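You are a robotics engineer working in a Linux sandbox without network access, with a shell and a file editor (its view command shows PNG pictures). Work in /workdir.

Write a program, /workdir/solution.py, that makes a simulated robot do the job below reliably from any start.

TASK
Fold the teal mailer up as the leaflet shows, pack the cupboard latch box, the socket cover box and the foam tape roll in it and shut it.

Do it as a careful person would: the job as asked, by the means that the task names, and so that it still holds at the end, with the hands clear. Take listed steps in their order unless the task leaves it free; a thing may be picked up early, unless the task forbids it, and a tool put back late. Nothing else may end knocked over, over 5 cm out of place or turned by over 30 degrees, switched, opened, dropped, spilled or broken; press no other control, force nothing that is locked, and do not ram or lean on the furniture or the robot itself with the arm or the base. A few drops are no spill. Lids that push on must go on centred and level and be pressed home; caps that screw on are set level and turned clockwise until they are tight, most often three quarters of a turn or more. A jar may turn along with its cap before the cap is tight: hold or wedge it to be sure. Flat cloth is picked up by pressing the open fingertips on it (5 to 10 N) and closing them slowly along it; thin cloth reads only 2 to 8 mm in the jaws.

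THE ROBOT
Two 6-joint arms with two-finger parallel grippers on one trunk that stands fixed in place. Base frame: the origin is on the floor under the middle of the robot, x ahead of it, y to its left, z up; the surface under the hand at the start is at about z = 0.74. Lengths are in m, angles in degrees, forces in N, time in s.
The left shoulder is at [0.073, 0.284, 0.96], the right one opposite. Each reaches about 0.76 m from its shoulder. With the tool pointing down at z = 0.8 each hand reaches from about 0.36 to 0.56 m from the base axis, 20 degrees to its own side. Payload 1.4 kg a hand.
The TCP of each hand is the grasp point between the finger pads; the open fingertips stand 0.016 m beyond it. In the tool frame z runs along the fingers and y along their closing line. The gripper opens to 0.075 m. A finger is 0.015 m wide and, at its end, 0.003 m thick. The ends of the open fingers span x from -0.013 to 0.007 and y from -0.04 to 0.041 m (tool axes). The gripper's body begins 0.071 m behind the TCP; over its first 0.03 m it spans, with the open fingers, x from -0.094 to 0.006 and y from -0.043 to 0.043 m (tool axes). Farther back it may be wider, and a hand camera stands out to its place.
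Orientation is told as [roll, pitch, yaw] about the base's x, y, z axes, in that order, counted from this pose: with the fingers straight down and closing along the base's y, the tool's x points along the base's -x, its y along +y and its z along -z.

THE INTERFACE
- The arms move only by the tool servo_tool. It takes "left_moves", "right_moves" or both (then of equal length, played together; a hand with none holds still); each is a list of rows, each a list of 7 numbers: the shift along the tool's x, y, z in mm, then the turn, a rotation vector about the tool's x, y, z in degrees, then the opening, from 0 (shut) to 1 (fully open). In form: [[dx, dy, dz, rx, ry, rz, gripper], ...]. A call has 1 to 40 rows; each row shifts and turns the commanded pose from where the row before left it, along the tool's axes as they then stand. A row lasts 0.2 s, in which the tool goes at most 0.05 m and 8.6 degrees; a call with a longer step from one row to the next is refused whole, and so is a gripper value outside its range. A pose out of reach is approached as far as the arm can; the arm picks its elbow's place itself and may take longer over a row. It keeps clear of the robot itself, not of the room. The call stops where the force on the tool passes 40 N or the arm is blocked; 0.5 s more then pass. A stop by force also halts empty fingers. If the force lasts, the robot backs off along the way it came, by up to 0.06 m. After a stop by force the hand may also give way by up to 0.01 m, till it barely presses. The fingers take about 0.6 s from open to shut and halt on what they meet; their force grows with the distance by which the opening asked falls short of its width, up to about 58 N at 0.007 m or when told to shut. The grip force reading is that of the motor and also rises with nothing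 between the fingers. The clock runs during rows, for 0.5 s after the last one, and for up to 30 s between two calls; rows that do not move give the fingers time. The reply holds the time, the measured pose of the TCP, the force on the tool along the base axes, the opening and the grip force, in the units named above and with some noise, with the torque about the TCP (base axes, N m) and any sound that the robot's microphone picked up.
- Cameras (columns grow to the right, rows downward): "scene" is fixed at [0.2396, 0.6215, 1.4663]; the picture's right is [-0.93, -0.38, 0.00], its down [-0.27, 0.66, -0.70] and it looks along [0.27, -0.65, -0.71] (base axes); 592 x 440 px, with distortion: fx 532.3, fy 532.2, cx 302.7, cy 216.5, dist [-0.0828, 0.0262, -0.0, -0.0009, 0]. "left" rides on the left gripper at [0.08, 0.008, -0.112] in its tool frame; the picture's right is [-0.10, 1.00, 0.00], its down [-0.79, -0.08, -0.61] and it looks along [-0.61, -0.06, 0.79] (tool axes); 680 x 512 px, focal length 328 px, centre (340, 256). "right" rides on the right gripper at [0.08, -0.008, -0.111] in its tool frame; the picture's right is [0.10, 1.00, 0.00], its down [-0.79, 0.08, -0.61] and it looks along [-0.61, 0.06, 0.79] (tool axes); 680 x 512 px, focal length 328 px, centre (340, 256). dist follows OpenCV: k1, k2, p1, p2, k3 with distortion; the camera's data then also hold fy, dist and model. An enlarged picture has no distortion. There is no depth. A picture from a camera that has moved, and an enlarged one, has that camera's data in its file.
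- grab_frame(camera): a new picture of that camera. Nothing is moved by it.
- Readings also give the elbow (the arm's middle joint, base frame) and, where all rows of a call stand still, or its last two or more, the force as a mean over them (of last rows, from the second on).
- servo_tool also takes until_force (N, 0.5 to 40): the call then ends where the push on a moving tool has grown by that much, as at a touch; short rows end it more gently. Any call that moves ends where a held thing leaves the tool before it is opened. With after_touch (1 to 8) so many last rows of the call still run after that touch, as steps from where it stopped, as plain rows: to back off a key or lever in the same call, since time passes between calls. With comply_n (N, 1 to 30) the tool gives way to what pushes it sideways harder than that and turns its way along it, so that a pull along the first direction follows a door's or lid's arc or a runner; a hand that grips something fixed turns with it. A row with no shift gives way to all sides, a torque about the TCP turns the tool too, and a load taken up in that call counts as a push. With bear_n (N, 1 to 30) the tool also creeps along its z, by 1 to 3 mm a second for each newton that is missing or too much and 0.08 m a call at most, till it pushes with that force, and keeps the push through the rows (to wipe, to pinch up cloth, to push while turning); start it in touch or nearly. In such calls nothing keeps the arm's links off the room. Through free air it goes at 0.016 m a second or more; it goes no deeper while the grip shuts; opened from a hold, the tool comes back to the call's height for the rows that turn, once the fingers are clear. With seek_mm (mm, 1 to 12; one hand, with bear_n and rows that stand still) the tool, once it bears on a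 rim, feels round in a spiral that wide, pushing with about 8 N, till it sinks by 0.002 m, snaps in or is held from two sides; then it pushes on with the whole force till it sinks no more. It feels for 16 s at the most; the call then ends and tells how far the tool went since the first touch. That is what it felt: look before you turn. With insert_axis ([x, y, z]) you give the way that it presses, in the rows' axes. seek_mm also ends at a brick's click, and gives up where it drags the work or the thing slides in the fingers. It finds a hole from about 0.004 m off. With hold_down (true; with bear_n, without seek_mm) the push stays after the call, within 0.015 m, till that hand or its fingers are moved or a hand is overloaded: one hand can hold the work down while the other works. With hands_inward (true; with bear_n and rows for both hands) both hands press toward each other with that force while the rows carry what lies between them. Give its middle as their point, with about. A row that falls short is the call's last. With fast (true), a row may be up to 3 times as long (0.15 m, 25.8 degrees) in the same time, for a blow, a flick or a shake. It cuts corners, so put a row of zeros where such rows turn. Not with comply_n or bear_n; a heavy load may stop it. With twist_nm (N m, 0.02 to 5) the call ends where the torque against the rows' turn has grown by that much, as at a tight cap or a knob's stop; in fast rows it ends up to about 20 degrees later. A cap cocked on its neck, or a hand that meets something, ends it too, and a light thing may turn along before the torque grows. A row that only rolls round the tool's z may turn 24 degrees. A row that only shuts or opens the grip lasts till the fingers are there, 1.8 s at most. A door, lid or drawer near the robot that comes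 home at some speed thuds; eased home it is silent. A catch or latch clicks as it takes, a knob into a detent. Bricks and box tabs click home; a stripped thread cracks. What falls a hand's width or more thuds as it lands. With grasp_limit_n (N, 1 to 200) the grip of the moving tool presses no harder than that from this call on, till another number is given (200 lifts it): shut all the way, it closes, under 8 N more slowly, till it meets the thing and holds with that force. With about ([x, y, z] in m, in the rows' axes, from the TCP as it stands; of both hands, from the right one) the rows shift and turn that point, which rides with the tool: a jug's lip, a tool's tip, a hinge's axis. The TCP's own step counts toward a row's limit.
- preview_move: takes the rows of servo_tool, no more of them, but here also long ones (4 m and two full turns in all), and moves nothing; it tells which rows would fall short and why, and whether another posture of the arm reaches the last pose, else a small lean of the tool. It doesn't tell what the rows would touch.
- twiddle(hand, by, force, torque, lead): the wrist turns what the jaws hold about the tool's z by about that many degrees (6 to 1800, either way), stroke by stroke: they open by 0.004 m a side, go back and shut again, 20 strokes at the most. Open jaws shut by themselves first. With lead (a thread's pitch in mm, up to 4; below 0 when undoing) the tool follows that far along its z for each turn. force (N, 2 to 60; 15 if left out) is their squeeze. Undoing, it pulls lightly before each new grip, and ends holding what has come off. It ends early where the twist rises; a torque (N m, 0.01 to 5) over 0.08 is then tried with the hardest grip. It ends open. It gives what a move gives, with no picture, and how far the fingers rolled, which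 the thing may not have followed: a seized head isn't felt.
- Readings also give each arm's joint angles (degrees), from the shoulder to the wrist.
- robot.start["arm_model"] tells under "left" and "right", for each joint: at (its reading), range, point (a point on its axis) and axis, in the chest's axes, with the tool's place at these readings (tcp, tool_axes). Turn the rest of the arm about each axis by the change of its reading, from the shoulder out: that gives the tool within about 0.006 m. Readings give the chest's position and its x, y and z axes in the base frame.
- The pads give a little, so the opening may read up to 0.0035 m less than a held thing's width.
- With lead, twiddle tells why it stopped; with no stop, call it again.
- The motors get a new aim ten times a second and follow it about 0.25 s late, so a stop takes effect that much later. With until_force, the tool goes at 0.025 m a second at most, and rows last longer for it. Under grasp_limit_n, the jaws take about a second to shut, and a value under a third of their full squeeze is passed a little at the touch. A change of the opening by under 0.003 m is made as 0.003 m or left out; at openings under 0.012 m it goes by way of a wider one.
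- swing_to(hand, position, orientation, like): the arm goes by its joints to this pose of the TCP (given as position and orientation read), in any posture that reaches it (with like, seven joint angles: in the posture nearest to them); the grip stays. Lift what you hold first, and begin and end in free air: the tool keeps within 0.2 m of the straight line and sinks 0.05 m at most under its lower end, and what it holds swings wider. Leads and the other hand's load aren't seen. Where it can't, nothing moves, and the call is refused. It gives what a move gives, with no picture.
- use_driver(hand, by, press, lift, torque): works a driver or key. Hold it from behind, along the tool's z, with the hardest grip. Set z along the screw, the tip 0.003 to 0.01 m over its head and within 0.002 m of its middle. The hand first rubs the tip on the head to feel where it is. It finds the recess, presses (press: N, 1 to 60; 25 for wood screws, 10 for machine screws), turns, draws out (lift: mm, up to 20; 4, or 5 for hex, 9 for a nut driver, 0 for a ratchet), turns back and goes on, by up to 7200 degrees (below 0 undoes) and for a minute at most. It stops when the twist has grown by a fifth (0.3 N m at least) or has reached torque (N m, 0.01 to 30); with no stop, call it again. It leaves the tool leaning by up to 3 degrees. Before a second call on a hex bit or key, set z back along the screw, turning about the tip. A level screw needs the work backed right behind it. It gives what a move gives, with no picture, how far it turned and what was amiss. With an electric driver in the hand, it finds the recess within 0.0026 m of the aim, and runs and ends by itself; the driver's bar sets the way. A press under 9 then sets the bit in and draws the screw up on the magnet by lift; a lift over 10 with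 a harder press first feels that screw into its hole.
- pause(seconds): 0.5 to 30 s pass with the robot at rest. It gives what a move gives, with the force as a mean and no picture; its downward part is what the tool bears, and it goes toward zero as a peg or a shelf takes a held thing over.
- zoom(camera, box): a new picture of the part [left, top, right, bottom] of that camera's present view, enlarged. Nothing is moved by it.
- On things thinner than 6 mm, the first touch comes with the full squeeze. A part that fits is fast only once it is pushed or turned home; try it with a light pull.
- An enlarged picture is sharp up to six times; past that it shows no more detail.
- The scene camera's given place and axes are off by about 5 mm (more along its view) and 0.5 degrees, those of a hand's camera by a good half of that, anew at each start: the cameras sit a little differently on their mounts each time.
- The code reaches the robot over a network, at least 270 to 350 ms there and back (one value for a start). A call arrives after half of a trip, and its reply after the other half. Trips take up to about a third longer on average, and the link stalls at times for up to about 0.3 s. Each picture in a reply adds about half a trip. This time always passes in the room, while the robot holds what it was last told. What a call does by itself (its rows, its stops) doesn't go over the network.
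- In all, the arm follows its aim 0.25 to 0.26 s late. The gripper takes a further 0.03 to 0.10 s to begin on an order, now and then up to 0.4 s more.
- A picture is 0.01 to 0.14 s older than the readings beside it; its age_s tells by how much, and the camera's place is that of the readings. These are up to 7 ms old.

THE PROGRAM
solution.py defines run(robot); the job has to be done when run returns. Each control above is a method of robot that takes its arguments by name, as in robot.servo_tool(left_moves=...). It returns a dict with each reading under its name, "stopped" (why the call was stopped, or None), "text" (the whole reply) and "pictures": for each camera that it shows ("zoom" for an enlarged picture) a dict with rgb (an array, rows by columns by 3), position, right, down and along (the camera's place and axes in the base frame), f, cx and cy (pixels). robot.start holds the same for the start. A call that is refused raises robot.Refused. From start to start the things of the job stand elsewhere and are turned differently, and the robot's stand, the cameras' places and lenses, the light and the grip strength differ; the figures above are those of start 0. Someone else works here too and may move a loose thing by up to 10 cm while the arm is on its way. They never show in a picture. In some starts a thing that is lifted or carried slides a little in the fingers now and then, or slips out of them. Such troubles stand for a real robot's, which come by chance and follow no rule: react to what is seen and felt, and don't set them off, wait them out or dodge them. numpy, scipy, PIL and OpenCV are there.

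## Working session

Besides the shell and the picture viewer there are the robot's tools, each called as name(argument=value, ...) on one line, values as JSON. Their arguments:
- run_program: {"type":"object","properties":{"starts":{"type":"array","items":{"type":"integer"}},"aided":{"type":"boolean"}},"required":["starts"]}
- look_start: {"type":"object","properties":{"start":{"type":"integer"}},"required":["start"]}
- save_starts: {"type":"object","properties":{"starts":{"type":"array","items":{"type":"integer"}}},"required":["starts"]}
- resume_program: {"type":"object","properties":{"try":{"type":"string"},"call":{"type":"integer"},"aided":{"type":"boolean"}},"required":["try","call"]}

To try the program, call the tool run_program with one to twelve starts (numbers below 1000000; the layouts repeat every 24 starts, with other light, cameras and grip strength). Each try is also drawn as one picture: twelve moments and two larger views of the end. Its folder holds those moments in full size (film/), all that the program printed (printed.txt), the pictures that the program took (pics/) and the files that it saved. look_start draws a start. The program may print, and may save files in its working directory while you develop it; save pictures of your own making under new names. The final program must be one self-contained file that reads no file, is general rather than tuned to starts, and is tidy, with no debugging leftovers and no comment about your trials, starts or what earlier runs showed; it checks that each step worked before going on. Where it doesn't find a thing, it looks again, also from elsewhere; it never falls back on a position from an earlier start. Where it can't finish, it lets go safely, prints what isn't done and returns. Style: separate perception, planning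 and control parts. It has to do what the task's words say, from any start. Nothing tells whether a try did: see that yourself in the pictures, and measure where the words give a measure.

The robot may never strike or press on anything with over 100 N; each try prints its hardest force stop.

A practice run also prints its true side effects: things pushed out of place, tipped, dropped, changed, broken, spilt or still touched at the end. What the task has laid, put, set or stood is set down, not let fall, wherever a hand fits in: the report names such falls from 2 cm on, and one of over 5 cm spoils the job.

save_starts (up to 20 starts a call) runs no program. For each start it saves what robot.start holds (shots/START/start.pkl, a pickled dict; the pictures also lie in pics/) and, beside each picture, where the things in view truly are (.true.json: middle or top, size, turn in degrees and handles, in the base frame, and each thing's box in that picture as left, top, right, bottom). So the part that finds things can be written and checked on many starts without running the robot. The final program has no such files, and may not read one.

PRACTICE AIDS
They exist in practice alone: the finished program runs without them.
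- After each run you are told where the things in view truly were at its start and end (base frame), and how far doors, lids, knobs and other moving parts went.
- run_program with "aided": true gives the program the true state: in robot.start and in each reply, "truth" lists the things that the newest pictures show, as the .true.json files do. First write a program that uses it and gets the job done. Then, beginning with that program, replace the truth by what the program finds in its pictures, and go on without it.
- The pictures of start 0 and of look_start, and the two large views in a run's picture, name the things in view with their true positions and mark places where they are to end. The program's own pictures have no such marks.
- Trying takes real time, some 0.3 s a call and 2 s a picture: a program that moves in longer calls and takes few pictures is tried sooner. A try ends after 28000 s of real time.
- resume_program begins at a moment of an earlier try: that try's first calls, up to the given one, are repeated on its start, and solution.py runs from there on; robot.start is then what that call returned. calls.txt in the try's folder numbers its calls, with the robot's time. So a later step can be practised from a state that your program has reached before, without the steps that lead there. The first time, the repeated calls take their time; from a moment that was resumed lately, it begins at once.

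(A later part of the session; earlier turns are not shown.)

```bash
cd /workdir; wc -l src/*.py; ls runs | tail -30
```

```text
   277 src/ctl.py
   174 src/geo.py
   896 src/job.py
   167 src/model.py
   314 src/moves.py
   177 src/plan.py
   146 src/push.py
   454 src/see.py
  2605 total
068_start5
068_start7
068_start8
069_start0
069_start11
069_start13
069_start15
069_start16
069_start19
069_start21
069_start23
069_start3
069_start5
069_start7
069_start8
070_start25
070_start26
070_start28
070_start30
070_start33
070_start34
070_start36
070_start38
070_start41
070_start42
070_start44
070_start46
071_start44
072_start44
073_start44
```

```bash
cd /workdir; cat src/see.py
```

```text
# ======================================================================= perception: pictures

SHRINK = 4  # areas are compared on pictures this much smaller


def tealness(colour):
    """Over 0.15 on the mailer's card, about 0 on grey, below 0 on wood."""
    red, green, blue = np.moveaxis(colour, -1, 0)
    mean = (green + blue) / 2
    return (mean - red - 3 * np.maximum(0, blue - 1.2 * green - 4)) / (mean + red + 25)


def camera_frame(picture):
    return pose(orthonormal([picture["right"], picture["down"], picture["along"]]), 1000 * np.array(picture["position"]))


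def nudged(frame, change):
    """A frame shifted, and turned about its own origin, along the base axes."""
    return pose(twist(change)[:3, :3] @ frame[:3, :3], frame[:3, 3] + change[:3])


class View:
    """A picture with its camera's pose, the doubt about that (mm, degrees) and the robot's parts in the way."""

    def __init__(self, picture, frame, doubt, parts):
        self.frame, self.doubt = frame, np.repeat(doubt, 3).astype(float)
        self.focal, self.centre = picture["f"], np.array([picture["cx"], picture["cy"]]) - 0.5
        rgb = np.ascontiguousarray(picture["rgb"])
        if np.any(picture.get("dist", 0)):
            matrix = np.array([[self.focal, 0, self.centre[0]], [0, self.focal, self.centre[1]], [0, 0, 1]])
            rgb = cv2.undistort(rgb, matrix, np.array(picture["dist"], float))
        self.colour = cv2.GaussianBlur(rgb.astype(np.float32), (0, 0), 0.7)
        self.size = np.array(rgb.shape[1::-1])
        self.small = cv2.resize(self.colour[:self.size[1] // SHRINK * SHRINK, :self.size[0] // SHRINK * SHRINK],
                                tuple(self.size // SHRINK), interpolation=cv2.INTER_AREA)
        self.robot_depth = np.full(self.small.shape[:2], 1e4, np.float32)
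        for part in parts:
            pixels, depth = self.project(part)
            if depth.max() > 15:
                mask = cv2.dilate(self.fill([cv2.convexHull(np.float32(pixels[depth > 15]))[:, 0]]), np.ones((3, 3)))
                self.robot_depth[mask > 0] = np.minimum(self.robot_depth[mask > 0], depth.mean())
        teal = tealness(self.small)
        self.card = np.where(teal > 0, np.clip((teal - 0.08) / 0.07, -0.5, 1), np.clip(teal / 0.08 - 0.5, -1, 0))
        self.card[(self.robot_depth < 1e4) & (self.card < 0)] = 0

    def moved(self, change):
        other = copy.copy(self)
        other.frame = nudged(self.frame, change)
        return other

    def project(self, points):
        local = (points - self.frame[:3, 3]) @ self.frame[:3, :3]
        return local[..., :2] / np.maximum(local[..., 2:], 4) * self.focal + self.centre, local[..., 2]

    def fill(self, outlines):
        """Small mask of outlines given in pixels."""
        mask = np.zeros(self.small.shape[:2], np.uint8)
        for outline in outlines:
            cv2.fillPoly(mask, [np.int32(((outline + 0.5) / SHRINK - 0.5) * 16)], 1, shift=4)
        return mask

    def shows(self, pixels, depth):
        """Whether points lie in the picture and before the robot."""
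        inside = (depth > 25) & np.all((pixels > 4) & (pixels < self.size - 5), -1)
        columns, rows = np.moveaxis(np.where(inside[..., None], pixels / SHRINK, 0).astype(int), -1, 0)
        return inside & (depth < self.robot_depth[rows, columns] - 20)

    def sample(self, pixels):
        return cv2.remap(self.colour, np.float32(pixels), None, cv2.INTER_LINEAR, borderMode=cv2.BORDER_REPLICATE)


def climb(score, start, steps, rounds=3):
    """Pattern search for a maximum; the steps are halved each round."""
    best, value = np.array(start, float), score(np.array(start, float))
    for halvings in range(rounds):
        moves = [sign * move / 2 ** halvings for move in np.diag(steps) for sign in (1, -1)]
        for _ in range(12):
            before = value
            for move in moves:
                tried = score(best + move)
                if tried > value:
                    best, value = best + move, tried
            if value == before:
                break
    return best, value


# ======================================================================= perception: the mailer


class Outline:
    """Points along the panels' borders on the flat blank."""

    SPACING = 5.0

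    def __init__(self):
        rows = []
        for index, panel in enumerate(PANELS.values()):
            corners = np.array(panel[3], float)
            sense = np.sign(cv2.contourArea(np.float32(corners), oriented=True))
            for a, b in zip(corners, np.roll(corners, -1, 0)):
                count = max(1, round(np.linalg.norm(b - a) / self.SPACING))
                out = sense * unit([b[1] - a[1], a[0] - b[0]])
                rows += [(index, *(a + (b - a) * (k + 0.5) / count), *out) for k in range(count)]
        rows = np.array(rows)
        self.panel, self.points, self.out = rows[:, 0].astype(int), rows[:, 1:3], np.pad(rows[:, 3:], ((0, 0), (0, 1)))
        beyond = chart_at(CHART, *(self.points + 1.6 * rows[:, 3:]).T)
        child, parent = np.maximum(beyond, self.panel), np.minimum(beyond, self.panel)
        self.hinge = np.where([PARENTS[c] == p for c, p in zip(child, parent)], child, 0)
        self.starts = np.flatnonzero(np.diff(self.panel)) + 1

    def placed(self, mailer, heights):
        frames = mailer.frames[self.panel]
        return rotated(frames, np.c_[self.points, heights]) + frames[:, :3, 3]


OUTLINE = Outline()


def silhouette(mailer, view):
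    pixels, _ = view.project(OUTLINE.placed(mailer, np.full(len(OUTLINE.panel), CARD / 2)))
    return view.fill(np.split(pixels, OUTLINE.starts))


def area_score(mailer, view):
    """Teal minus other pixels under the mailer's silhouette."""
    return float((silhouette(mailer, view) * view.card).sum()) * SHRINK ** 2


def hidden_by(mailer, eye, points):
    """Whether a panel stands between the eye and each point."""
    start, ends = mailer.in_panels(eye[None]), mailer.in_panels(points)
    rays = ends - start
    share = (CARD / 2 - start[..., 2]) / (rays[..., 2] + 1e-9)
    hits = start + share[..., None] * rays
    before = (share > 0) & (np.abs(ends[..., 2] - CARD / 2) > CARD / 2 + 0.3) & (share < 1)
    return (before & (chart_at(CHART, hits[..., 0], hits[..., 1]) == np.arange(len(PANELS))[:, None])).any(0)


class Edges:
    """The borders of a mailer that a view should show, and the nearest teal edges within reach pixels of them."""

    def __init__(self, mailer, view, reach):
        eye = view.frame[:3, 3]
        heights = mailer.in_panels(eye[None])[OUTLINE.panel, 0, 2] - CARD / 2
        points = OUTLINE.placed(mailer, np.where(heights > 0, CARD, 0))
        pixels, depth = view.project(points)
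        sharp = (OUTLINE.hinge == 0) | (np.abs(mailer.values[OUTLINE.hinge + 2]) > 35)
        index = np.flatnonzero(sharp & view.shows(pixels, depth) & (np.abs(heights) > 0.16 * np.linalg.norm(points - eye, axis=1)))
        index = index[~hidden_by(mailer, eye, points[index])]
        self.panel, self.crease = OUTLINE.panel[index], OUTLINE.hinge[index] > 0
        self.points, self.pixels, self.depth = points[index], pixels[index], depth[index]
        frames = mailer.frames[self.panel, :3, :3]
        out = rotated(frames, OUTLINE.out[index])
        along = view.project(self.points + np.cross(out, frames[:, :, 2]))[0] - self.pixels
        self.lengths = np.linalg.norm(along, axis=1) + 1e-9
        self.normals = along[:, ::-1] * (1, -1) / self.lengths[:, None]
        self.normals *= np.sign(((view.project(self.points + out)[0] - self.pixels) * self.normals).sum(1))[:, None]
        self.offsets, self.strength = self.search(view, reach) if len(index) else (np.zeros(0), np.zeros(0))

    def search(self, view, reach):
        steps = np.arange(-reach - 3.0, reach + 4)
        profile = view.sample(self.pixels[:, None] + self.normals[:, None] * steps[:, None])
        slope = np.linalg.norm(profile[:, 2:] - profile[:, :-2], axis=2)
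        before, here, after, inner = slope[:, 1:-3], slope[:, 2:-2], slope[:, 3:-1], profile[:, :-6]
        strength = np.minimum(here / (0.22 * np.linalg.norm(inner, axis=2) + 6), 1)
        strength *= (here >= before) & (here >= after) & (tealness(inner) > 0.1)
        rows, best = np.arange(len(profile)), (strength * (1 - 0.5 * np.abs(steps[3:-3]) / reach)).argmax(1)
        before, here, after = before[rows, best], here[rows, best], after[rows, best]
        fraction = np.clip(0.5 * (before - after) / np.minimum(before - 2 * here + after, -1e-3), -0.5, 0.5)
        return steps[3 + best] + fraction, strength[rows, best]

    def score(self):
        """Pixels of border that lie on an edge, less those that do not."""
        return float((np.minimum(self.lengths, 2.5) * (self.strength - np.where(self.crease, 0.25, 0.5))).sum()) * Outline.SPACING

    def gradients(self, mailer, view):
        """How far each border point moves along its normal with the mailer's values and the camera's pose."""
        slant = -((self.pixels - view.centre) * self.normals).sum(1) / view.focal
        pull = (np.c_[self.normals, slant] * (view.focal / self.depth)[:, None]) @ view.frame[:3, :3].T
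        axes = rotated(mailer.frames, HINGE_AXES)
        axes[0] = (0, 0, 1)
        hinges = rotated(mailer.frames, HINGE_POINTS) + mailer.frames[:, :3, 3]
        turning = (np.cross(self.points, pull) @ axes.T - pull @ np.cross(axes, hinges).T) * CARRIED_BY[self.panel]
        return (np.c_[pull[:, :2], np.radians(turning)],
                -np.c_[pull, np.radians(np.cross(self.points - view.frame[:3, 3], pull))])


class Fit:
    """The mailer and the cameras, drawn from a guess onto the edges that the views show."""

    def __init__(self, views, guess, doubt, start=None, reaches=(16, 10, 6, 4, 3, 3)):
        size = len(guess.values)
        prior = np.r_[guess.values, np.zeros(6 * len(views))]
        stiffness = np.concatenate([doubt, *(view.doubt for view in views)]) ** -2.0
        state = np.r_[(start or guess).values, prior[size:]]
        for reach in reaches:
            self.mailer = Mailer(state[:size])
            self.views = [view.moved(change) for view, change in zip(views, state[size:].reshape(-1, 6))]
            self.edges = [Edges(self.mailer, view, reach) for view in self.views]
            blocks, offsets, weights = [], [], []
            for number, (view, edges) in enumerate(zip(self.views, self.edges)):
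                block = np.zeros((len(edges.points), len(state)))
                block[:, :size], block[:, size + 6 * number:size + 6 * number + 6] = edges.gradients(self.mailer, view)
                noise = 0.7 + np.where(edges.crease, 1.5, 0.4) * view.focal / edges.depth + 0.1 * reach
                blocks.append(block)
                offsets.append(edges.offsets)
                weights.append((edges.strength > 0.4) * edges.strength / noise ** 2 / 3)
            jacobian, offsets, weights = np.vstack(blocks), np.concatenate(offsets), np.concatenate(weights)
            step = np.zeros(len(state))
            for scale in (1.0, 0.4, 0.3):
                robust = weights / (1 + ((offsets - jacobian @ step) / (scale * reach)) ** 2) ** 2
                information = jacobian.T @ (jacobian * robust[:, None]) + np.diag(stiffness)
                step = np.linalg.solve(information, jacobian.T @ (robust * offsets) + stiffness * (prior - state))
            state = state + step
        self.mailer, self.covariance = Mailer(state[:size]), np.linalg.inv(information)
        self.doubt = np.sqrt(np.diag(self.covariance)[:size])
        self.surprise = float((stiffness * (state - prior) ** 2).sum())

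    def hits(self):
        """How many points of the cut borders lie on edges, and how many should."""
        found = np.concatenate([(edges.strength > 0.5)[~edges.crease] for edges in self.edges])
        return int(found.sum()), len(found)

    def tells(self, key):
        """Whether a value is known as well as it needs to be; a lid that is down hides its flap and wings."""
        kind = key.split()[-1]
        hidden = kind in ("flap", "wing") and self.mailer["lid"] > 70
        return hidden or self.doubt[Mailer.KEYS[key]] < {"x": 2, "y": 2, "yaw": 1, "top": 15, "inner": 15}.get(kind, 5)


def agreement(mailer, views):
    return sum(area_score(mailer, view) / 6 + Edges(mailer, view, 3).score() for view in views)


def place_by_area(views, guess, wide):
    """The guess, shifted and turned so that it covers the most teal."""
    def score(place):
        mailer = Mailer(np.r_[place, guess.values[3:]])
        return sum(area_score(mailer, view) for view in views)

    starts = guess.values[:3] + (lattice((-120, 120, 9), (-120, 120, 9), (-45, 45, 7)) if wide else np.zeros((1, 3)))
    place, _ = max((climb(score, start, (10, 10, 4)) for start in sorted(starts, key=score)[-3:]), key=lambda peak: peak[1])
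    return Mailer(np.r_[place, guess.values[3:]])


def settle(views, guess, doubt, spans, start=None):
    """A fit in which the folds with a span have been searched all over it; in doubt the guess is preferred."""
    def merit(mailer):
        return agreement(mailer, fit.views) - sum(min(100, 4 * abs(mailer[key] - guess[key])) for key in spans)

    fit = Fit(views, guess, doubt, start, reaches=(16, 10, 6, 4))
    together = [fit.mailer.but({key: low + share * (high - low) for key, (low, high) in spans.items()})
                for share in np.linspace(0, 1, 12)]
    mailer = max([fit.mailer] + together * (len(spans) > 1), key=merit)
    for key in list(spans) * min(2, len(spans)):
        mailer = max((mailer.but({key: angle}) for angle in (mailer[key], guess[key], *np.linspace(*spans[key], 22))), key=merit)
    return Fit(views, guess, doubt, mailer, reaches=(10, 6, 4, 3, 3))


def first_guesses(views, guess, spans):
    """Ever bolder guesses: as expected, nearby, nearby with one fold not made, and anywhere around."""
    yield guess
    yield place_by_area(views, guess, wide=False)
    for key, (low, _) in spans.items():
        yield place_by_area(views, guess.but({key: low}), wide=False)
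    yield place_by_area(views, guess, wide=True)


def track(views, guess, doubt, spans):
    """The mailer as these views show it, or None if they leave it in doubt."""
    fits = []
    for start in first_guesses(views, guess, spans):
        fits.append(settle(views, guess.at(start.place), doubt, spans, start))
        best = max(fits, key=lambda fit: agreement(fit.mailer, fit.views))
        found, expected = best.hits()
        if found > (0.6 if len(fits) > 1 else 0.75) * expected:
            return best if all(map(best.tells, ("x", "y", "yaw", *spans))) else None
    return None


CELL, PLAN_RIGHT, PLAN_SHAPE = 4.0, -700.0, (225, 350)  # plans of the table: rows run along x, columns along y


def plan_points(height):
    x, y = CELL * np.indices(PLAN_SHAPE)
    return np.dstack([x, y + PLAN_RIGHT, np.full_like(x, TABLE_Z + height)])


def table_picture(views, measure, height=0.0):
    """For each view, the plan of a measure of colour at a height over the table."""
    points, plans = plan_points(height), []
    for view in views:
        pixels, depth = view.project(points)
        plans.append(np.where(view.shows(pixels, depth), measure(view.sample(pixels)), np.nan))
    return np.array(plans)


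def merged(plans):
    return np.nansum(plans, 0) / np.maximum(1, np.isfinite(plans).sum(0))


def best_match(plan, outlines, yaws):
    """(score, x, y, yaw) of the place at which a flat shape covers most of a plan."""
    half = int(max(np.abs(outline).max() for outline in outlines) * 1.2 / CELL) + 2
    padded, best = np.pad(np.float32(plan), half), []
    for yaw in yaws:
        stencil = np.zeros((2 * half + 1,) * 2, np.float32)
        for outline in outlines:
            cv2.fillPoly(stencil, [np.int32(16 * ((outline @ turn("z", yaw)[:2, :2].T)[:, ::-1] / CELL + half))], 1, shift=4)
        _, score, _, (column, row) = cv2.minMaxLoc(cv2.matchTemplate(padded, stencil, cv2.TM_CCORR))
        best.append((score / stencil.sum(), row * CELL, column * CELL + PLAN_RIGHT, yaw))
    return max(best)


def find_blank(views):
    """The flat blank, wherever it lies in these views, or None."""
    plans = table_picture(views, lambda colour: np.clip((tealness(colour) - 0.03) / 0.12, -1, 1))
    score, *place = best_match(merged(plans), [np.array(panel[3]) for panel in PANELS.values()], range(-180, 180, 5))
    return Mailer(place) if score > 0.35 else None


FLAT_DOUBT = np.r_[10, 10, 5, np.full(len(PANELS) - 1, 0.01)]


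def locate_camera(view, blank):
    """Pose of a poorly known camera from its view of the flat blank, with its covariance; None if unsure."""
    across = view.frame[:3, :2]
    turns = max((np.r_[0, 0, 0, across @ pair] for pair in lattice((-15, 15, 11), (-15, 15, 11))),
                key=lambda change: area_score(blank, view.moved(change)))
    view = view.moved(climb(lambda change: area_score(blank, view.moved(change)), turns, (8, 8, 8, 2, 2, 2), 2)[0])
    view.doubt = np.repeat((30.0, 6.0), 3)
    fit = Fit([view], blank, FLAT_DOUBT / 1000, reaches=(20, 14, 10, 6, 4, 3, 3))
    found, expected = fit.hits()
    return (fit.views[0].frame, fit.covariance[-6:, -6:]) if found > max(40, 0.6 * expected) else None


def calibrate(shots, blank):
    """The blank's true place, each camera's errors (joint offsets, shift of its arm, mount), and each shot's misfit.

    A shot is: camera, its pose for given offsets and shift, its pose and covariance as located against the blank.
    """
    cameras = sorted({shot[0] for shot in shots})
    floor = np.diag(np.repeat((0.7, 0.17), 3) ** 2)
    weights = [np.linalg.cholesky(np.linalg.inv(shot[3] + floor)).T for shot in shots]
    doubt = np.concatenate([(30, 30, 3)] + [np.repeat((0.6, 3, 4, 6, 0.5) if name == "scene" else (0.6, 3, 4, 2.5, 0.25), 3)
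                                            for name in cameras])

    def unpack(values):
        errors = {name: (part[:6], part[6:9], twist(part[9:])) for name, part in zip(cameras, values[3:].reshape(-1, 15))}
        return on_table(*(blank.values[:3] + values[:3])), errors

    def misfits(values):
        place, errors = unpack(values)
        rows = []
        for (name, pose_for, located, _), weight in zip(shots, weights):
            seen, read = place @ inverse(blank.place) @ located, pose_for(*errors[name][:2]) @ errors[name][2]
            rows.append(weight @ np.r_[seen[:3, 3] - read[:3, 3], rotation_vector(seen[:3, :3] @ read[:3, :3].T)])
        return np.array(rows)

    def residuals(values):
        rows = misfits(values)
        return np.r_[(rows / (1 + (rows ** 2).mean(1, keepdims=True) / 2) ** 0.35).ravel(), values / doubt]

    values = least_squares(residuals, np.zeros(len(doubt)), x_scale=doubt, max_nfev=25).x
    return (*unpack(values), np.sqrt((misfits(values) ** 2).mean(1)))


# ======================================================================= perception: the things and the table


def yellowness(colour):
    return (colour[..., 0] - colour[..., 2]) / (colour[..., 0] + colour[..., 2] + 20)


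def likeness(item, colour):
    """+1 on the thing's colour, -1 on wood and card, 0 on white, grey and black."""
    red, green, blue = np.moveaxis(colour, -1, 0)
    top = np.maximum(np.maximum(red, green), blue) + 20
    warmth = (1.5 * (red - green) - 0.5 * (red - blue)) / top
    yellow = (green - blue) / np.maximum(red - blue, 10)
    measure = {"orange": np.minimum((warmth - 0.17) / 0.06, (yellow - 0.2) / 0.06),
               "red": np.minimum((warmth - 0.22) / 0.08, (0.24 - yellow) / 0.06),
               "blue": ((blue - green) / top - 0.1) / 0.06}[item.colour]
    ground = np.clip(np.maximum(yellowness(colour) - 0.06, tealness(colour) - 0.05) / 0.1, 0, 1)
    return np.clip(measure, -ground, 1)


def find_item(item, views, where, level=0.0):
    """Place of a thing that lies at a level over the table within a mask of the plan, or None."""
    plans = np.maximum(0, table_picture(views, lambda colour: likeness(item, colour), level + item.size[2]))
    plans -= np.maximum(0, [cv2.blur(np.nan_to_num(plan), (61, 61)) - 0.1 for plan in plans]) * 2
    plan = np.nansum(plans, 0) / np.sqrt(np.maximum(1, np.isfinite(plans).sum(0)))
    score, *place = best_match(plan * where, [item.top], [0] if item.round else range(0, 180, 10))
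    return shifted(on_table(*place), (0, 0, level)) if score > 0.27 else None


def fit_item(item, view, place):
    """A thing's place, sharpened in a near view."""
    colours = likeness(item, view.small) * (view.robot_depth == 1e4)

    def moved(values):
        return place @ pose(turn("z", values[2]), (*values[:2], 0))

    def outline(values):
        pixels = cv2.convexHull(np.float32(view.project(apply(moved(values), item.hull))[0]))[:, 0]
        return view.fill([pixels])

    best, _ = climb(lambda values: (outline(values) * colours).sum(), (0, 0, 0), (4, 4, 0 if item.round else 4), 4)
    return moved(best)


def plan_cells(points):
    """Rows and columns of the plan for points of the base frame."""
    return (np.clip(points[..., 0] / CELL + 0.5, 0, PLAN_SHAPE[0] - 1).astype(int),
            np.clip((points[..., 1] - PLAN_RIGHT) / CELL + 0.5, 0, PLAN_SHAPE[1] - 1).astype(int))


def disc(radius):
    return cv2.getStructuringElement(cv2.MORPH_ELLIPSE, (2 * round(radius / CELL) + 1,) * 2)


def distances(mask):
    """Plan of the distance from a mask."""
    return CELL * np.minimum(200, cv2.distanceTransform(np.uint8(~mask), cv2.DIST_L2, 3))


class Table:
    """The table top: its front edge and sides, and where the leaflet stands on it."""

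    def __init__(self, views, blank):
        x, y, _ = np.moveaxis(plan_points(0), -1, 0)
        from_card = distances(chart_at(CHART, *np.moveaxis(apply(inverse(blank.place), plan_points(0))[..., :2], -1, 0)) >= 0)
        plans = table_picture(views, yellowness)
        usual = [np.nanpercentile(np.r_[plan[(15 < from_card) & (from_card < 70)], 0.25], 60) for plan in plans]
        woody = merged(np.clip(plans / np.clip(usual, 0.12, 0.45)[:, None, None], 0, 1.1))
        wood = cv2.morphologyEx(np.uint8(woody > 0.64), cv2.MORPH_OPEN, disc(16)) > 0
        if (wood & (from_card < 90)).sum() < 500:
            raise Trouble("the table top is not to be made out")
        self.front = float(np.percentile(np.where(wood, x, 400).min(0)[np.abs(y[0]) < 420], 30))
        band = (self.front + 40 < x[:, 0]) & (x[:, 0] < self.front + 300)
        self.right, self.left = np.median((y * wood)[band].min(1)), np.median((y * wood)[band].max(1))
        foreign = (woody < 0.45) & np.isfinite(plans).any(0) & (from_card > 12) & (x > 540) & (self.right + 50 < y) & (y < self.left - 50)
        self.leaflet = distances(foreign & (distances(cv2.morphologyEx(np.uint8(foreign), cv2.MORPH_OPEN, disc(45)) > 0) < 25))

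    def margin(self, points):
        """How far points are inside the table's edges."""
        return np.minimum(points[..., 0] - self.front, np.minimum(self.left - points[..., 1], points[..., 1] - self.right))

    def leaflet_distance(self, points):
        """Distances from the leaflet, which leans back from its foot."""
        return self.leaflet[plan_cells(points)] + 0.4 * np.maximum(0, points[..., 2] - TABLE_Z)
```

```bash
cd /workdir; sed -n 1,470p src/job.py
```

```text
# ======================================================================= the job


class Survey:
    """Getting to know the robot's errors and the table."""

    def __init__(self, rig):
        self.rig, self.room = rig, rig.room

    def first_sight(self):
        for attempt in range(3):
            views = [self.rig.view("scene")] + [self.rig.view(hand) for hand in HANDS if attempt]
            blank = find_blank(views)
            if blank:
                return Fit(views[:1], blank, FLAT_DOUBT).mailer, views[0]
            for hand in HANDS:
                self.rig.travel(hand, for_hand(hand, pose(lean(-20, -20 - 10 * attempt, 15), (370, 250, 940))))
        raise Trouble("the flat mailer is not to be seen")

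    def calibrate(self):
        """Find the joints' offsets and the cameras' true mounts from views of the flat blank."""
        rig = self.rig
        rig.rest()
        blank, scene = self.first_sight()
        self.room.mailer = blank
        located = locate_camera(scene, blank)
        shots = [("scene", lambda *_: scene.frame, *located)] if located else []
        for hand in HANDS:
            arm = rig[hand]
            postures = viewpoints(arm, apply(blank.place, (15, 0, 0)), self.room, rig.obstacle(hand), (215, 290), 25)
            for angles in varied_tour(postures, arm.posture, 10):
                with suppress(OutOfReach):
                    rig.swing(hand, angles, 0)
                view = rig.view(hand)
                located = locate_camera(view, blank)
                if located:
                    shots.append((hand, arm.camera_model(), *located))
            if sum(shot[0] == hand for shot in shots) < 5:
                raise Trouble(f"the {hand} camera has too few good views of the mailer")
            rig.rest(hand)
        place, errors, misfits = calibrate(shots, blank)
        if np.median(misfits) > 2.5:
            raise Trouble("the views of the mailer do not agree")
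        self.room.mailer = blank.at(place)
        for camera, (offsets, shift, mount) in errors.items():
            rig.mounts[camera] = mount
            if camera in HANDS:
                rig[camera].correct(offsets, shift)

    def side_views(self, hand):
        """Views of the table on one side, each from another place."""
        for tool in (pose(lean(0, 0, 20), (440, 330, 950)), pose(lean(-70, 0, 10), (420, 250, 930)), pose(lean(0, 15, 5), (330, 400, 930))):
            self.rig.travel(hand, for_hand(hand, tool), OPEN)
            yield self.rig.view(hand)

    def map_table(self, items):
        views = [self.rig.view("scene")] + [view for hand in HANDS for view in self.side_views(hand)]
        self.room.table = Table(views, self.room.mailer)
        for item in items:
            item.place = find_item(item, views, self.room.table.margin(plan_points(0)) > -10)
            if item.place is None:
                self.search(item)

    def search(self, item):
        """Look for a thing all over the table, beginning on the side where it was last seen."""
        where, views = self.room.table.margin(plan_points(0)) > -10, [self.rig.view("scene")]
        for hand in HANDS[::-1] if item.place is not None and item.place[1, 3] < 0 else HANDS:
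            self.rig.rest(other(hand))
            views += self.side_views(hand)
            self.rig.travel(hand, for_hand(hand, pose(lean(-20, -30, 15), (370, 250, 950))))
            views.append(self.rig.view(hand))
            place = find_item(item, views, where)
            if place is not None:
                item.place = place
                return
        raise Trouble(f"the {item.name} is not to be seen")


WORK_X = 405.0  # both hands reach all round the mailer when its middle lies this far ahead


def stay(*push):
    """The hand keeps its aim and pushes with this force."""
    return Waypoint(None, push)


class Bench:
    """The mailer as it was last seen, and moves that are given in its frame for the left hand."""

    def __init__(self, rig):
        self.rig, self.room = rig, rig.room
        self.creased, self.spans, self.holds, self.upset = set(), {}, {}, False

    @property
    def mailer(self):
        return self.room.mailer

    def expect(self, folds):
        """Folds that are about to change, each with its least, likeliest and greatest angle."""
        self.room.mailer = self.mailer.but({key: angles[1] for key, angles in folds.items()})
        self.spans.update({key: angles[::2] for key, angles in folds.items()})
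        self.creased.update(folds)

    def settle(self, folds):
        """Folds that are locked at a right angle from now on."""
        self.room.mailer = self.mailer.but(dict.fromkeys(folds, 90))
        self.spans = {key: span for key, span in self.spans.items() if key not in folds}
        self.creased.difference_update(folds)

    def doubt(self):
        folds = [30 if key in self.spans else 5 if key in self.creased else 0.7 for key in list(PANELS)[1:]]
        return np.array([*((4, 4, 2) if self.holds else (12, 12, 6)), *folds], float)

    def more_views(self, hand):
        """Ever more views of the mailer; for the later ones a hand that is free goes elsewhere."""
        middle = apply(self.mailer.place, (20, 0, 40))
        yield self.rig.view(hand)
        yield self.rig.view("scene", (middle, 300))
        if other(hand) not in self.holds:
            yield self.rig.view(other(hand))
        if hand not in self.holds:
            arm = self.rig[hand]
            postures = viewpoints(arm, middle, self.room, self.rig.obstacle(hand), (260, 330), 40)
            for angles in varied_tour(postures, arm.posture, 3) if postures else ():
                with suppress(OutOfReach):
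                    self.rig.swing(hand, angles)
                yield self.rig.view(hand)

    def look(self, hand, least=2):
        """Update the mailer from at least so many views, the first of them by this hand's camera."""
        views = []
        for view in self.more_views(hand):
            views.append(view)
            fit = len(views) >= least and track(views, self.mailer, self.doubt(), self.spans)
            if fit:
                self.room.mailer, self.spans = fit.mailer, {}
                return
        raise Trouble("the mailer is not to be made out")

    def placed(self, hand, point):
        place = self.mailer.place
        tool = self.rig[hand].aim if point.tool is None else place @ for_hand(hand, point.tool)
        return point._replace(tool=tool, push=place[:3, :3] @ (np.array(point.push) * (1, SIDES[hand], 1)))

    def play(self, paths, step=15.0, rest=0):
        self.rig.move({hand: [self.placed(hand, point) for point in path] for hand, path in paths.items()}, step, rest)

    def go(self, hand, point):
        self.free(hand)
        point = self.placed(hand, point)
        self.rig.travel(hand, point.tool, point.opening)

    def approach(self, hand, point):
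        """Go to where a piece of work begins, and take a last look from there."""
        self.go(hand, point)
        self.look(hand, least=1)
        if gap(self.rig[hand].aim, self.placed(hand, point).tool)[0] > 15:
            self.go(hand, point)

    def press(self, hand, points, force, most, slack=5.0):
        """Follow waypoints whose push of 1 N is scaled to what it takes to keep up with them."""
        arm = self.rig[hand]
        for point in points:
            point = self.placed(hand, point)
            for _ in range(3):
                self.rig.move({hand: [point._replace(push=force * point.push)]}, step=8)
                lag, spent = arm.lag @ point.push, force >= most
                force = np.clip(force + 0.8 * lag / arm.give(point.push), 0, most)
                if lag < slack or spent:
                    break

    def clear(self, *hands):
        for hand in hands or HANDS:
            self.free(hand)
            self.rig.rest(hand)

    def hold(self, hand, kind, force=None):
        """Press the mailer onto the table."""
        path = HOLDS[kind]
        bearing = path[-1] if force is None else path[-1]._replace(push=(0, 0, -force))
        if self.holds.get(hand) != kind:
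            self.clear(other(hand))
            self.approach(hand, path[0])
            self.play({hand: path[:-2]}, step=25)
            self.holds[hand] = kind
            self.play({hand: [path[-2], bearing]}, step=5, rest=1)
        elif abs(self.rig[hand].push[2] - bearing.push[2]) > 1 and not self.rig[hand].adrift:
            self.play({hand: [stay(*bearing.push)]})

    def pinch(self, hand, kind, tool_for, opening, retreat, down=0.0):
        """Take a panel between the fingers."""
        if self.holds.get(hand) != (kind, opening, retreat):
            self.approach(hand, Waypoint(backed(tool_for(self.mailer), retreat), opening=opening))
            self.play({hand: [Waypoint(backed(tool_for(self.mailer), distance)) for distance in (retreat, 0)]})
            self.holds[hand] = (kind, opening, retreat)
            self.rig.grip(hand, 0, 40)
            if down:
                self.play({hand: [stay(0, 0, -down)]})

    def free(self, hand):
        """End a hold."""
        kind, tool = self.holds.pop(hand, None), self.rig[hand].aim
        if kind in HOLDS:
            self.rig.move({hand: [tool, shifted(tool, (0, 0, 18)), self.placed(hand, HOLDS[kind][0]).tool]}, step=25)
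        elif kind:
            self.rig.move({hand: [tool]})
            self.rig.grip(hand, kind[1])
            self.rig.move({hand: [backed(tool, kind[2])]}, step=20)

    def draw_back(self, hand):
        """Take the force off, let go of the card and leave along the fingers."""
        arm = self.rig[hand]
        if self.mailer and gap(arm.tool, standby(hand))[0] > 30 and self.mailer.distance(np.vstack(arm.parts())) < 90:
            tool = arm.tool
            self.rig.move({hand: [tool]})
            if arm.width > 1.5:
                self.rig.grip(hand, min(OPEN, arm.width + 25))
            self.rig.move({hand: [shifted(backed(tool, 70), (0, 0, 5))]}, step=15)

    def back_off(self):
        """After a mishap both hands leave the mailer as well as they can, one that holds it last."""
        for hand in sorted(HANDS, key=self.holds.__contains__):
            with suppress(Trouble):
                if hand in self.holds:
                    self.free(hand)
                else:
                    self.draw_back(hand)
            with suppress(Trouble):
                self.rig.rest(hand)

    def recover(self):
        """Back off and find the mailer again, from either side."""
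        self.upset = True
        self.back_off()
        try:
            self.look("left", least=3)
        except Trouble:
            self.back_off()
            self.look("right", least=4)

    def ensure(self, what, done, action, tries=3):
        """Repeat an action (it is told the number of the attempt) until its result is seen."""
        for attempt in range(tries):
            if done():
                return
            try:
                action(attempt)
            except Trouble:
                self.recover()
        if not done():
            raise Trouble(f"could not {what}")

    def carry(self, goal, distance, angle):
        """Slide the mailer to a place by its front wall."""
        def reach(hand, pinch):
            def reachable(place):
                return all(posture_for(self.rig[hand], backed(place @ pinch, retreat)) is not None for retreat in (0, 75))

            return list(takewhile(reachable, [between(self.mailer.place, goal, share) for share in np.linspace(0, 1, 21)]))

        def slide(_):
            hand, index = max(product(HANDS, (0, 1)), key=lambda pair: len(reach(pair[0], wall_pinches(self.mailer)[pair[1]])))
            self.clear(other(hand))
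            self.approach(hand, Waypoint(for_hand(hand, backed(wall_pinches(self.mailer)[index], 75)), opening=45))
            pinch = wall_pinches(self.mailer)[index]
            places = reach(hand, pinch)
            if len(places) < 2:
                raise Trouble("the front wall is out of reach")
            self.rig.move({hand: [backed(places[0] @ pinch, 60), places[0] @ pinch]}, step=15)
            self.rig.grip(hand, 0, 15)
            self.room.mailer = self.mailer.at(places[-1])
            self.rig.move({hand: [shifted(place @ pinch, (0, 0, 3)) for place in places[::2]] + [places[-1] @ pinch]}, step=15)
            self.rig.grip(hand, 40)
            self.rig.move({hand: [backed(places[-1] @ pinch, 75)]}, step=20)
            self.look(hand)

        self.ensure("slide the mailer to its place", lambda: np.all(np.less(gap(self.mailer.place, goal), (distance, angle))),
                    slide, tries=5)

    def centre(self):
        """Bring the mailer back before the robot if it has been pushed away; after a mishap, more exactly."""
        self.carry(on_table(WORK_X, 0, 0), *((10, 3.5) if self.upset else (18, 6)))
        self.upset = False

    def lean_lid_back(self, hand, goal, expected):
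        self.approach(hand, open_lid(self.mailer, goal)[0][0])
        way_in, bend, way_out = open_lid(self.mailer, goal)
        self.play({hand: way_in})
        self.expect({"lid": (-10, expected, self.mailer["lid"] + 10)})
        self.play({hand: bend}, step=10)
        self.rig.wait(6)
        self.play({hand: way_out})
        self.look(hand)


class Handler:
    """Picking the things up and setting them down."""

    def __init__(self, bench, survey):
        self.bench, self.survey, self.rig, self.room = bench, survey, bench.rig, bench.room
        self.items, self.packed, self.taken_at = packing_list(), [], None

    def others(self, item):
        return [thing for thing in self.items if thing is not item] + [self.room.mailer]

    def hand_for(self, item):
        return "left" if item.place[1, 3] > 0 else "right"

    def grasp_for(self, item, loose):
        return choose_grasp(self.rig[self.hand_for(item)], item, item.place, self.others(item), loose)

    def sight(self, item, hand, radius=150.0):
        """Update a thing's place from this hand's camera; False if it is not near where it was."""
        view, level = self.rig.view(hand), item.place[2, 3] - TABLE_Z
        seen = find_item(item, [view], np.linalg.norm(plan_points(level) - item.place[:3, 3], axis=2) < radius, level)
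        if seen is not None:
            turns = round((heading(item.place) - heading(seen)) / 180)
            item.place = fit_item(item, view, seen @ pose(turn("z", 0 if item.round else 180 * turns)))
        return seen is not None

    def hover(self, item, loose):
        """Bring a hand close over a thing, wherever it has got to; returns the hand and the grasp."""
        for _ in range(6):
            hand, grasp = self.hand_for(item), self.grasp_for(item, loose)
            if grasp is None:
                raise Trouble(f"the {item.name} is out of reach")

            def still_there(height, tolerance):
                if not self.sight(item, hand):
                    self.withdraw(hand)
                    self.survey.search(item)
                    return False
                near = np.all(np.less(gap(self.rig[hand].aim, backed(item.place @ grasp, height)), tolerance))
                return near and can_grasp(self.rig[hand], item.place @ grasp)

            if abs(item.place[1, 3]) < 250:
                self.bench.clear(other(hand))
            self.rig.travel(hand, backed(item.place @ grasp, 70), OPEN)
            if still_there(70, (18, 10)):
                self.rig.move({hand: [backed(item.place @ grasp, 24)]}, step=15)
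                if still_there(24, (10, 8)):
                    return hand, grasp
                self.withdraw(hand)
        raise Trouble(f"the {item.name} cannot be located")

    def withdraw(self, hand):
        """Draw a hand that is low over the table back along its fingers."""
        tool = self.rig[hand].aim
        if tool[2, 3] < TABLE_Z + 65:
            self.rig.move({hand: [backed(tool, TABLE_Z + 90 - tool[2, 3])]}, step=20)

    def pick(self, item, hand, grasp):
        tool = self.taken_at = item.place @ grasp
        self.rig.move({hand: [tool]}, step=8)
        if not item.size[1] - 12 < self.rig.grip(hand, 0, 14 if item.round else 25) < item.size[1] + 6:
            raise Trouble(f"the {item.name} is not in the fingers")
        self.rig[hand].load = apply(inverse(grasp), item.hull)
        self.rig.move({hand: [shifted(tool, (0, 0, 40))]}, step=15)
        self.check_grip(item, hand)

    def check_grip(self, item, hand):
        if self.rig[hand].width < item.size[1] - 12:
            raise Trouble(f"the {item.name} has slipped out of the fingers")

    def release(self, hand, opening):
        self.rig.grip(hand, opening)
        self.rig[hand].load = np.zeros((0, 3))

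    def set_down(self, hand, tool):
        self.rig.move({hand: [shifted(tool, (0, 0, 10)), tool, Waypoint(tool, (0, 0, -2))]}, step=12)
        self.release(hand, OPEN)
        self.rig.move({hand: [tool, backed(tool, 70)]}, step=25)

    def park(self, item):
        hand, grasp = self.hover(item, loose=True)
        place = parking_place(self.rig[hand], item, grasp, self.others(item), self.room)
        self.pick(item, hand, grasp)
        self.rig.travel(hand, shifted(place @ grasp, (0, 0, 40)))
        self.check_grip(item, hand)
        item.place = place
        self.set_down(hand, place @ grasp)
        if not self.sight(item, hand, 90):
            raise Trouble(f"the {item.name} is not where it was set down")

    def empty_hands(self, item):
        """After a mishap: a thing that is still held goes back to where it was taken."""
        for hand in HANDS:
            arm = self.rig[hand]
            if len(arm.load) and arm.width > item.size[1] - 12:
                self.rig.travel(hand, shifted(self.taken_at, (0, 0, 40)))
                self.set_down(hand, self.taken_at)
            elif len(arm.load) or arm.tool[2, 3] < TABLE_Z + 65:
                self.release(hand, max(arm.width, item.size[1] + 8))
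                self.withdraw(hand)

    def set_aside(self, item):
        for _ in range(4):
            if np.abs(apply(item.place, item.hull)[:, 1]).min() > 420 and self.grasp_for(item, loose=False) is not None:
                return
            try:
                return self.park(item)
            except Trouble:
                self.empty_hands(item)
                self.survey.search(item)
        raise Trouble(f"could not set the {item.name} aside")

    def clear_table(self):
        """The outermost thing goes first, until the blank has room to be turned and folded."""
        for item in sorted(self.items, key=lambda item: -abs(item.place[1, 3])):
            self.set_aside(item)

    def put_in(self, item, level):
        bench = self.bench
        if self.grasp_for(item, loose=False) is None:
            self.park(item)
        hand, grasp = self.hover(item, loose=False)
        self.pick(item, hand, grasp)
        way_in, lowering = packing_path(level)
        bench.clear(other(hand))
        bench.go(hand, way_in[0])
        self.check_grip(item, hand)
        bench.look(hand)
        bench.play({hand: way_in[1:]}, step=20)
        self.check_grip(item, hand)
        bench.play({hand: lowering}, step=10, rest=1)
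        self.release(hand, item.size[1] + 8)
        bench.play({hand: [lowering[1]] + way_in[:0:-1]}, step=15)

    def is_inside(self, item, level):
        """Whether a look into the tray shows the thing there."""
        hand, before = self.hand_for(item), item.place
        self.bench.clear(other(hand))
        self.bench.go(hand, OVER_TRAY)
        item.place = self.room.mailer.place @ pose(turn("z", 90), (0, 0, level))
        inside = self.sight(item, hand, 70) and np.all(np.abs(apply(inverse(self.room.mailer.place), item.place[:3, 3])[:2]) < (40, 70))
        if not inside:
            item.place = before
        return inside

    def pack(self):
        """The things are stacked in the middle, where the wings and the flap will not meet them."""
        self.bench.clear()
        for item in self.items[len(self.packed):]:
            level = CARD + sum(thing.size[2] for thing in self.packed)
            for _ in range(4):
                try:
                    self.bench.centre()
                    self.put_in(item, level)
                except Trouble:
                    self.empty_hands(item)
                    self.bench.recover()
                if self.is_inside(item, level):
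                    break
                self.survey.search(item)
            else:
                raise Trouble(f"could not pack the {item.name}")
            self.packed.append(item)


class Folder:
    """The leaflet's steps up to the open tray."""

    def __init__(self, bench):
        self.bench, self.rig, self.room = bench, bench.rig, bench.room
        self.overfolded = set()

    @property
    def mailer(self):
```

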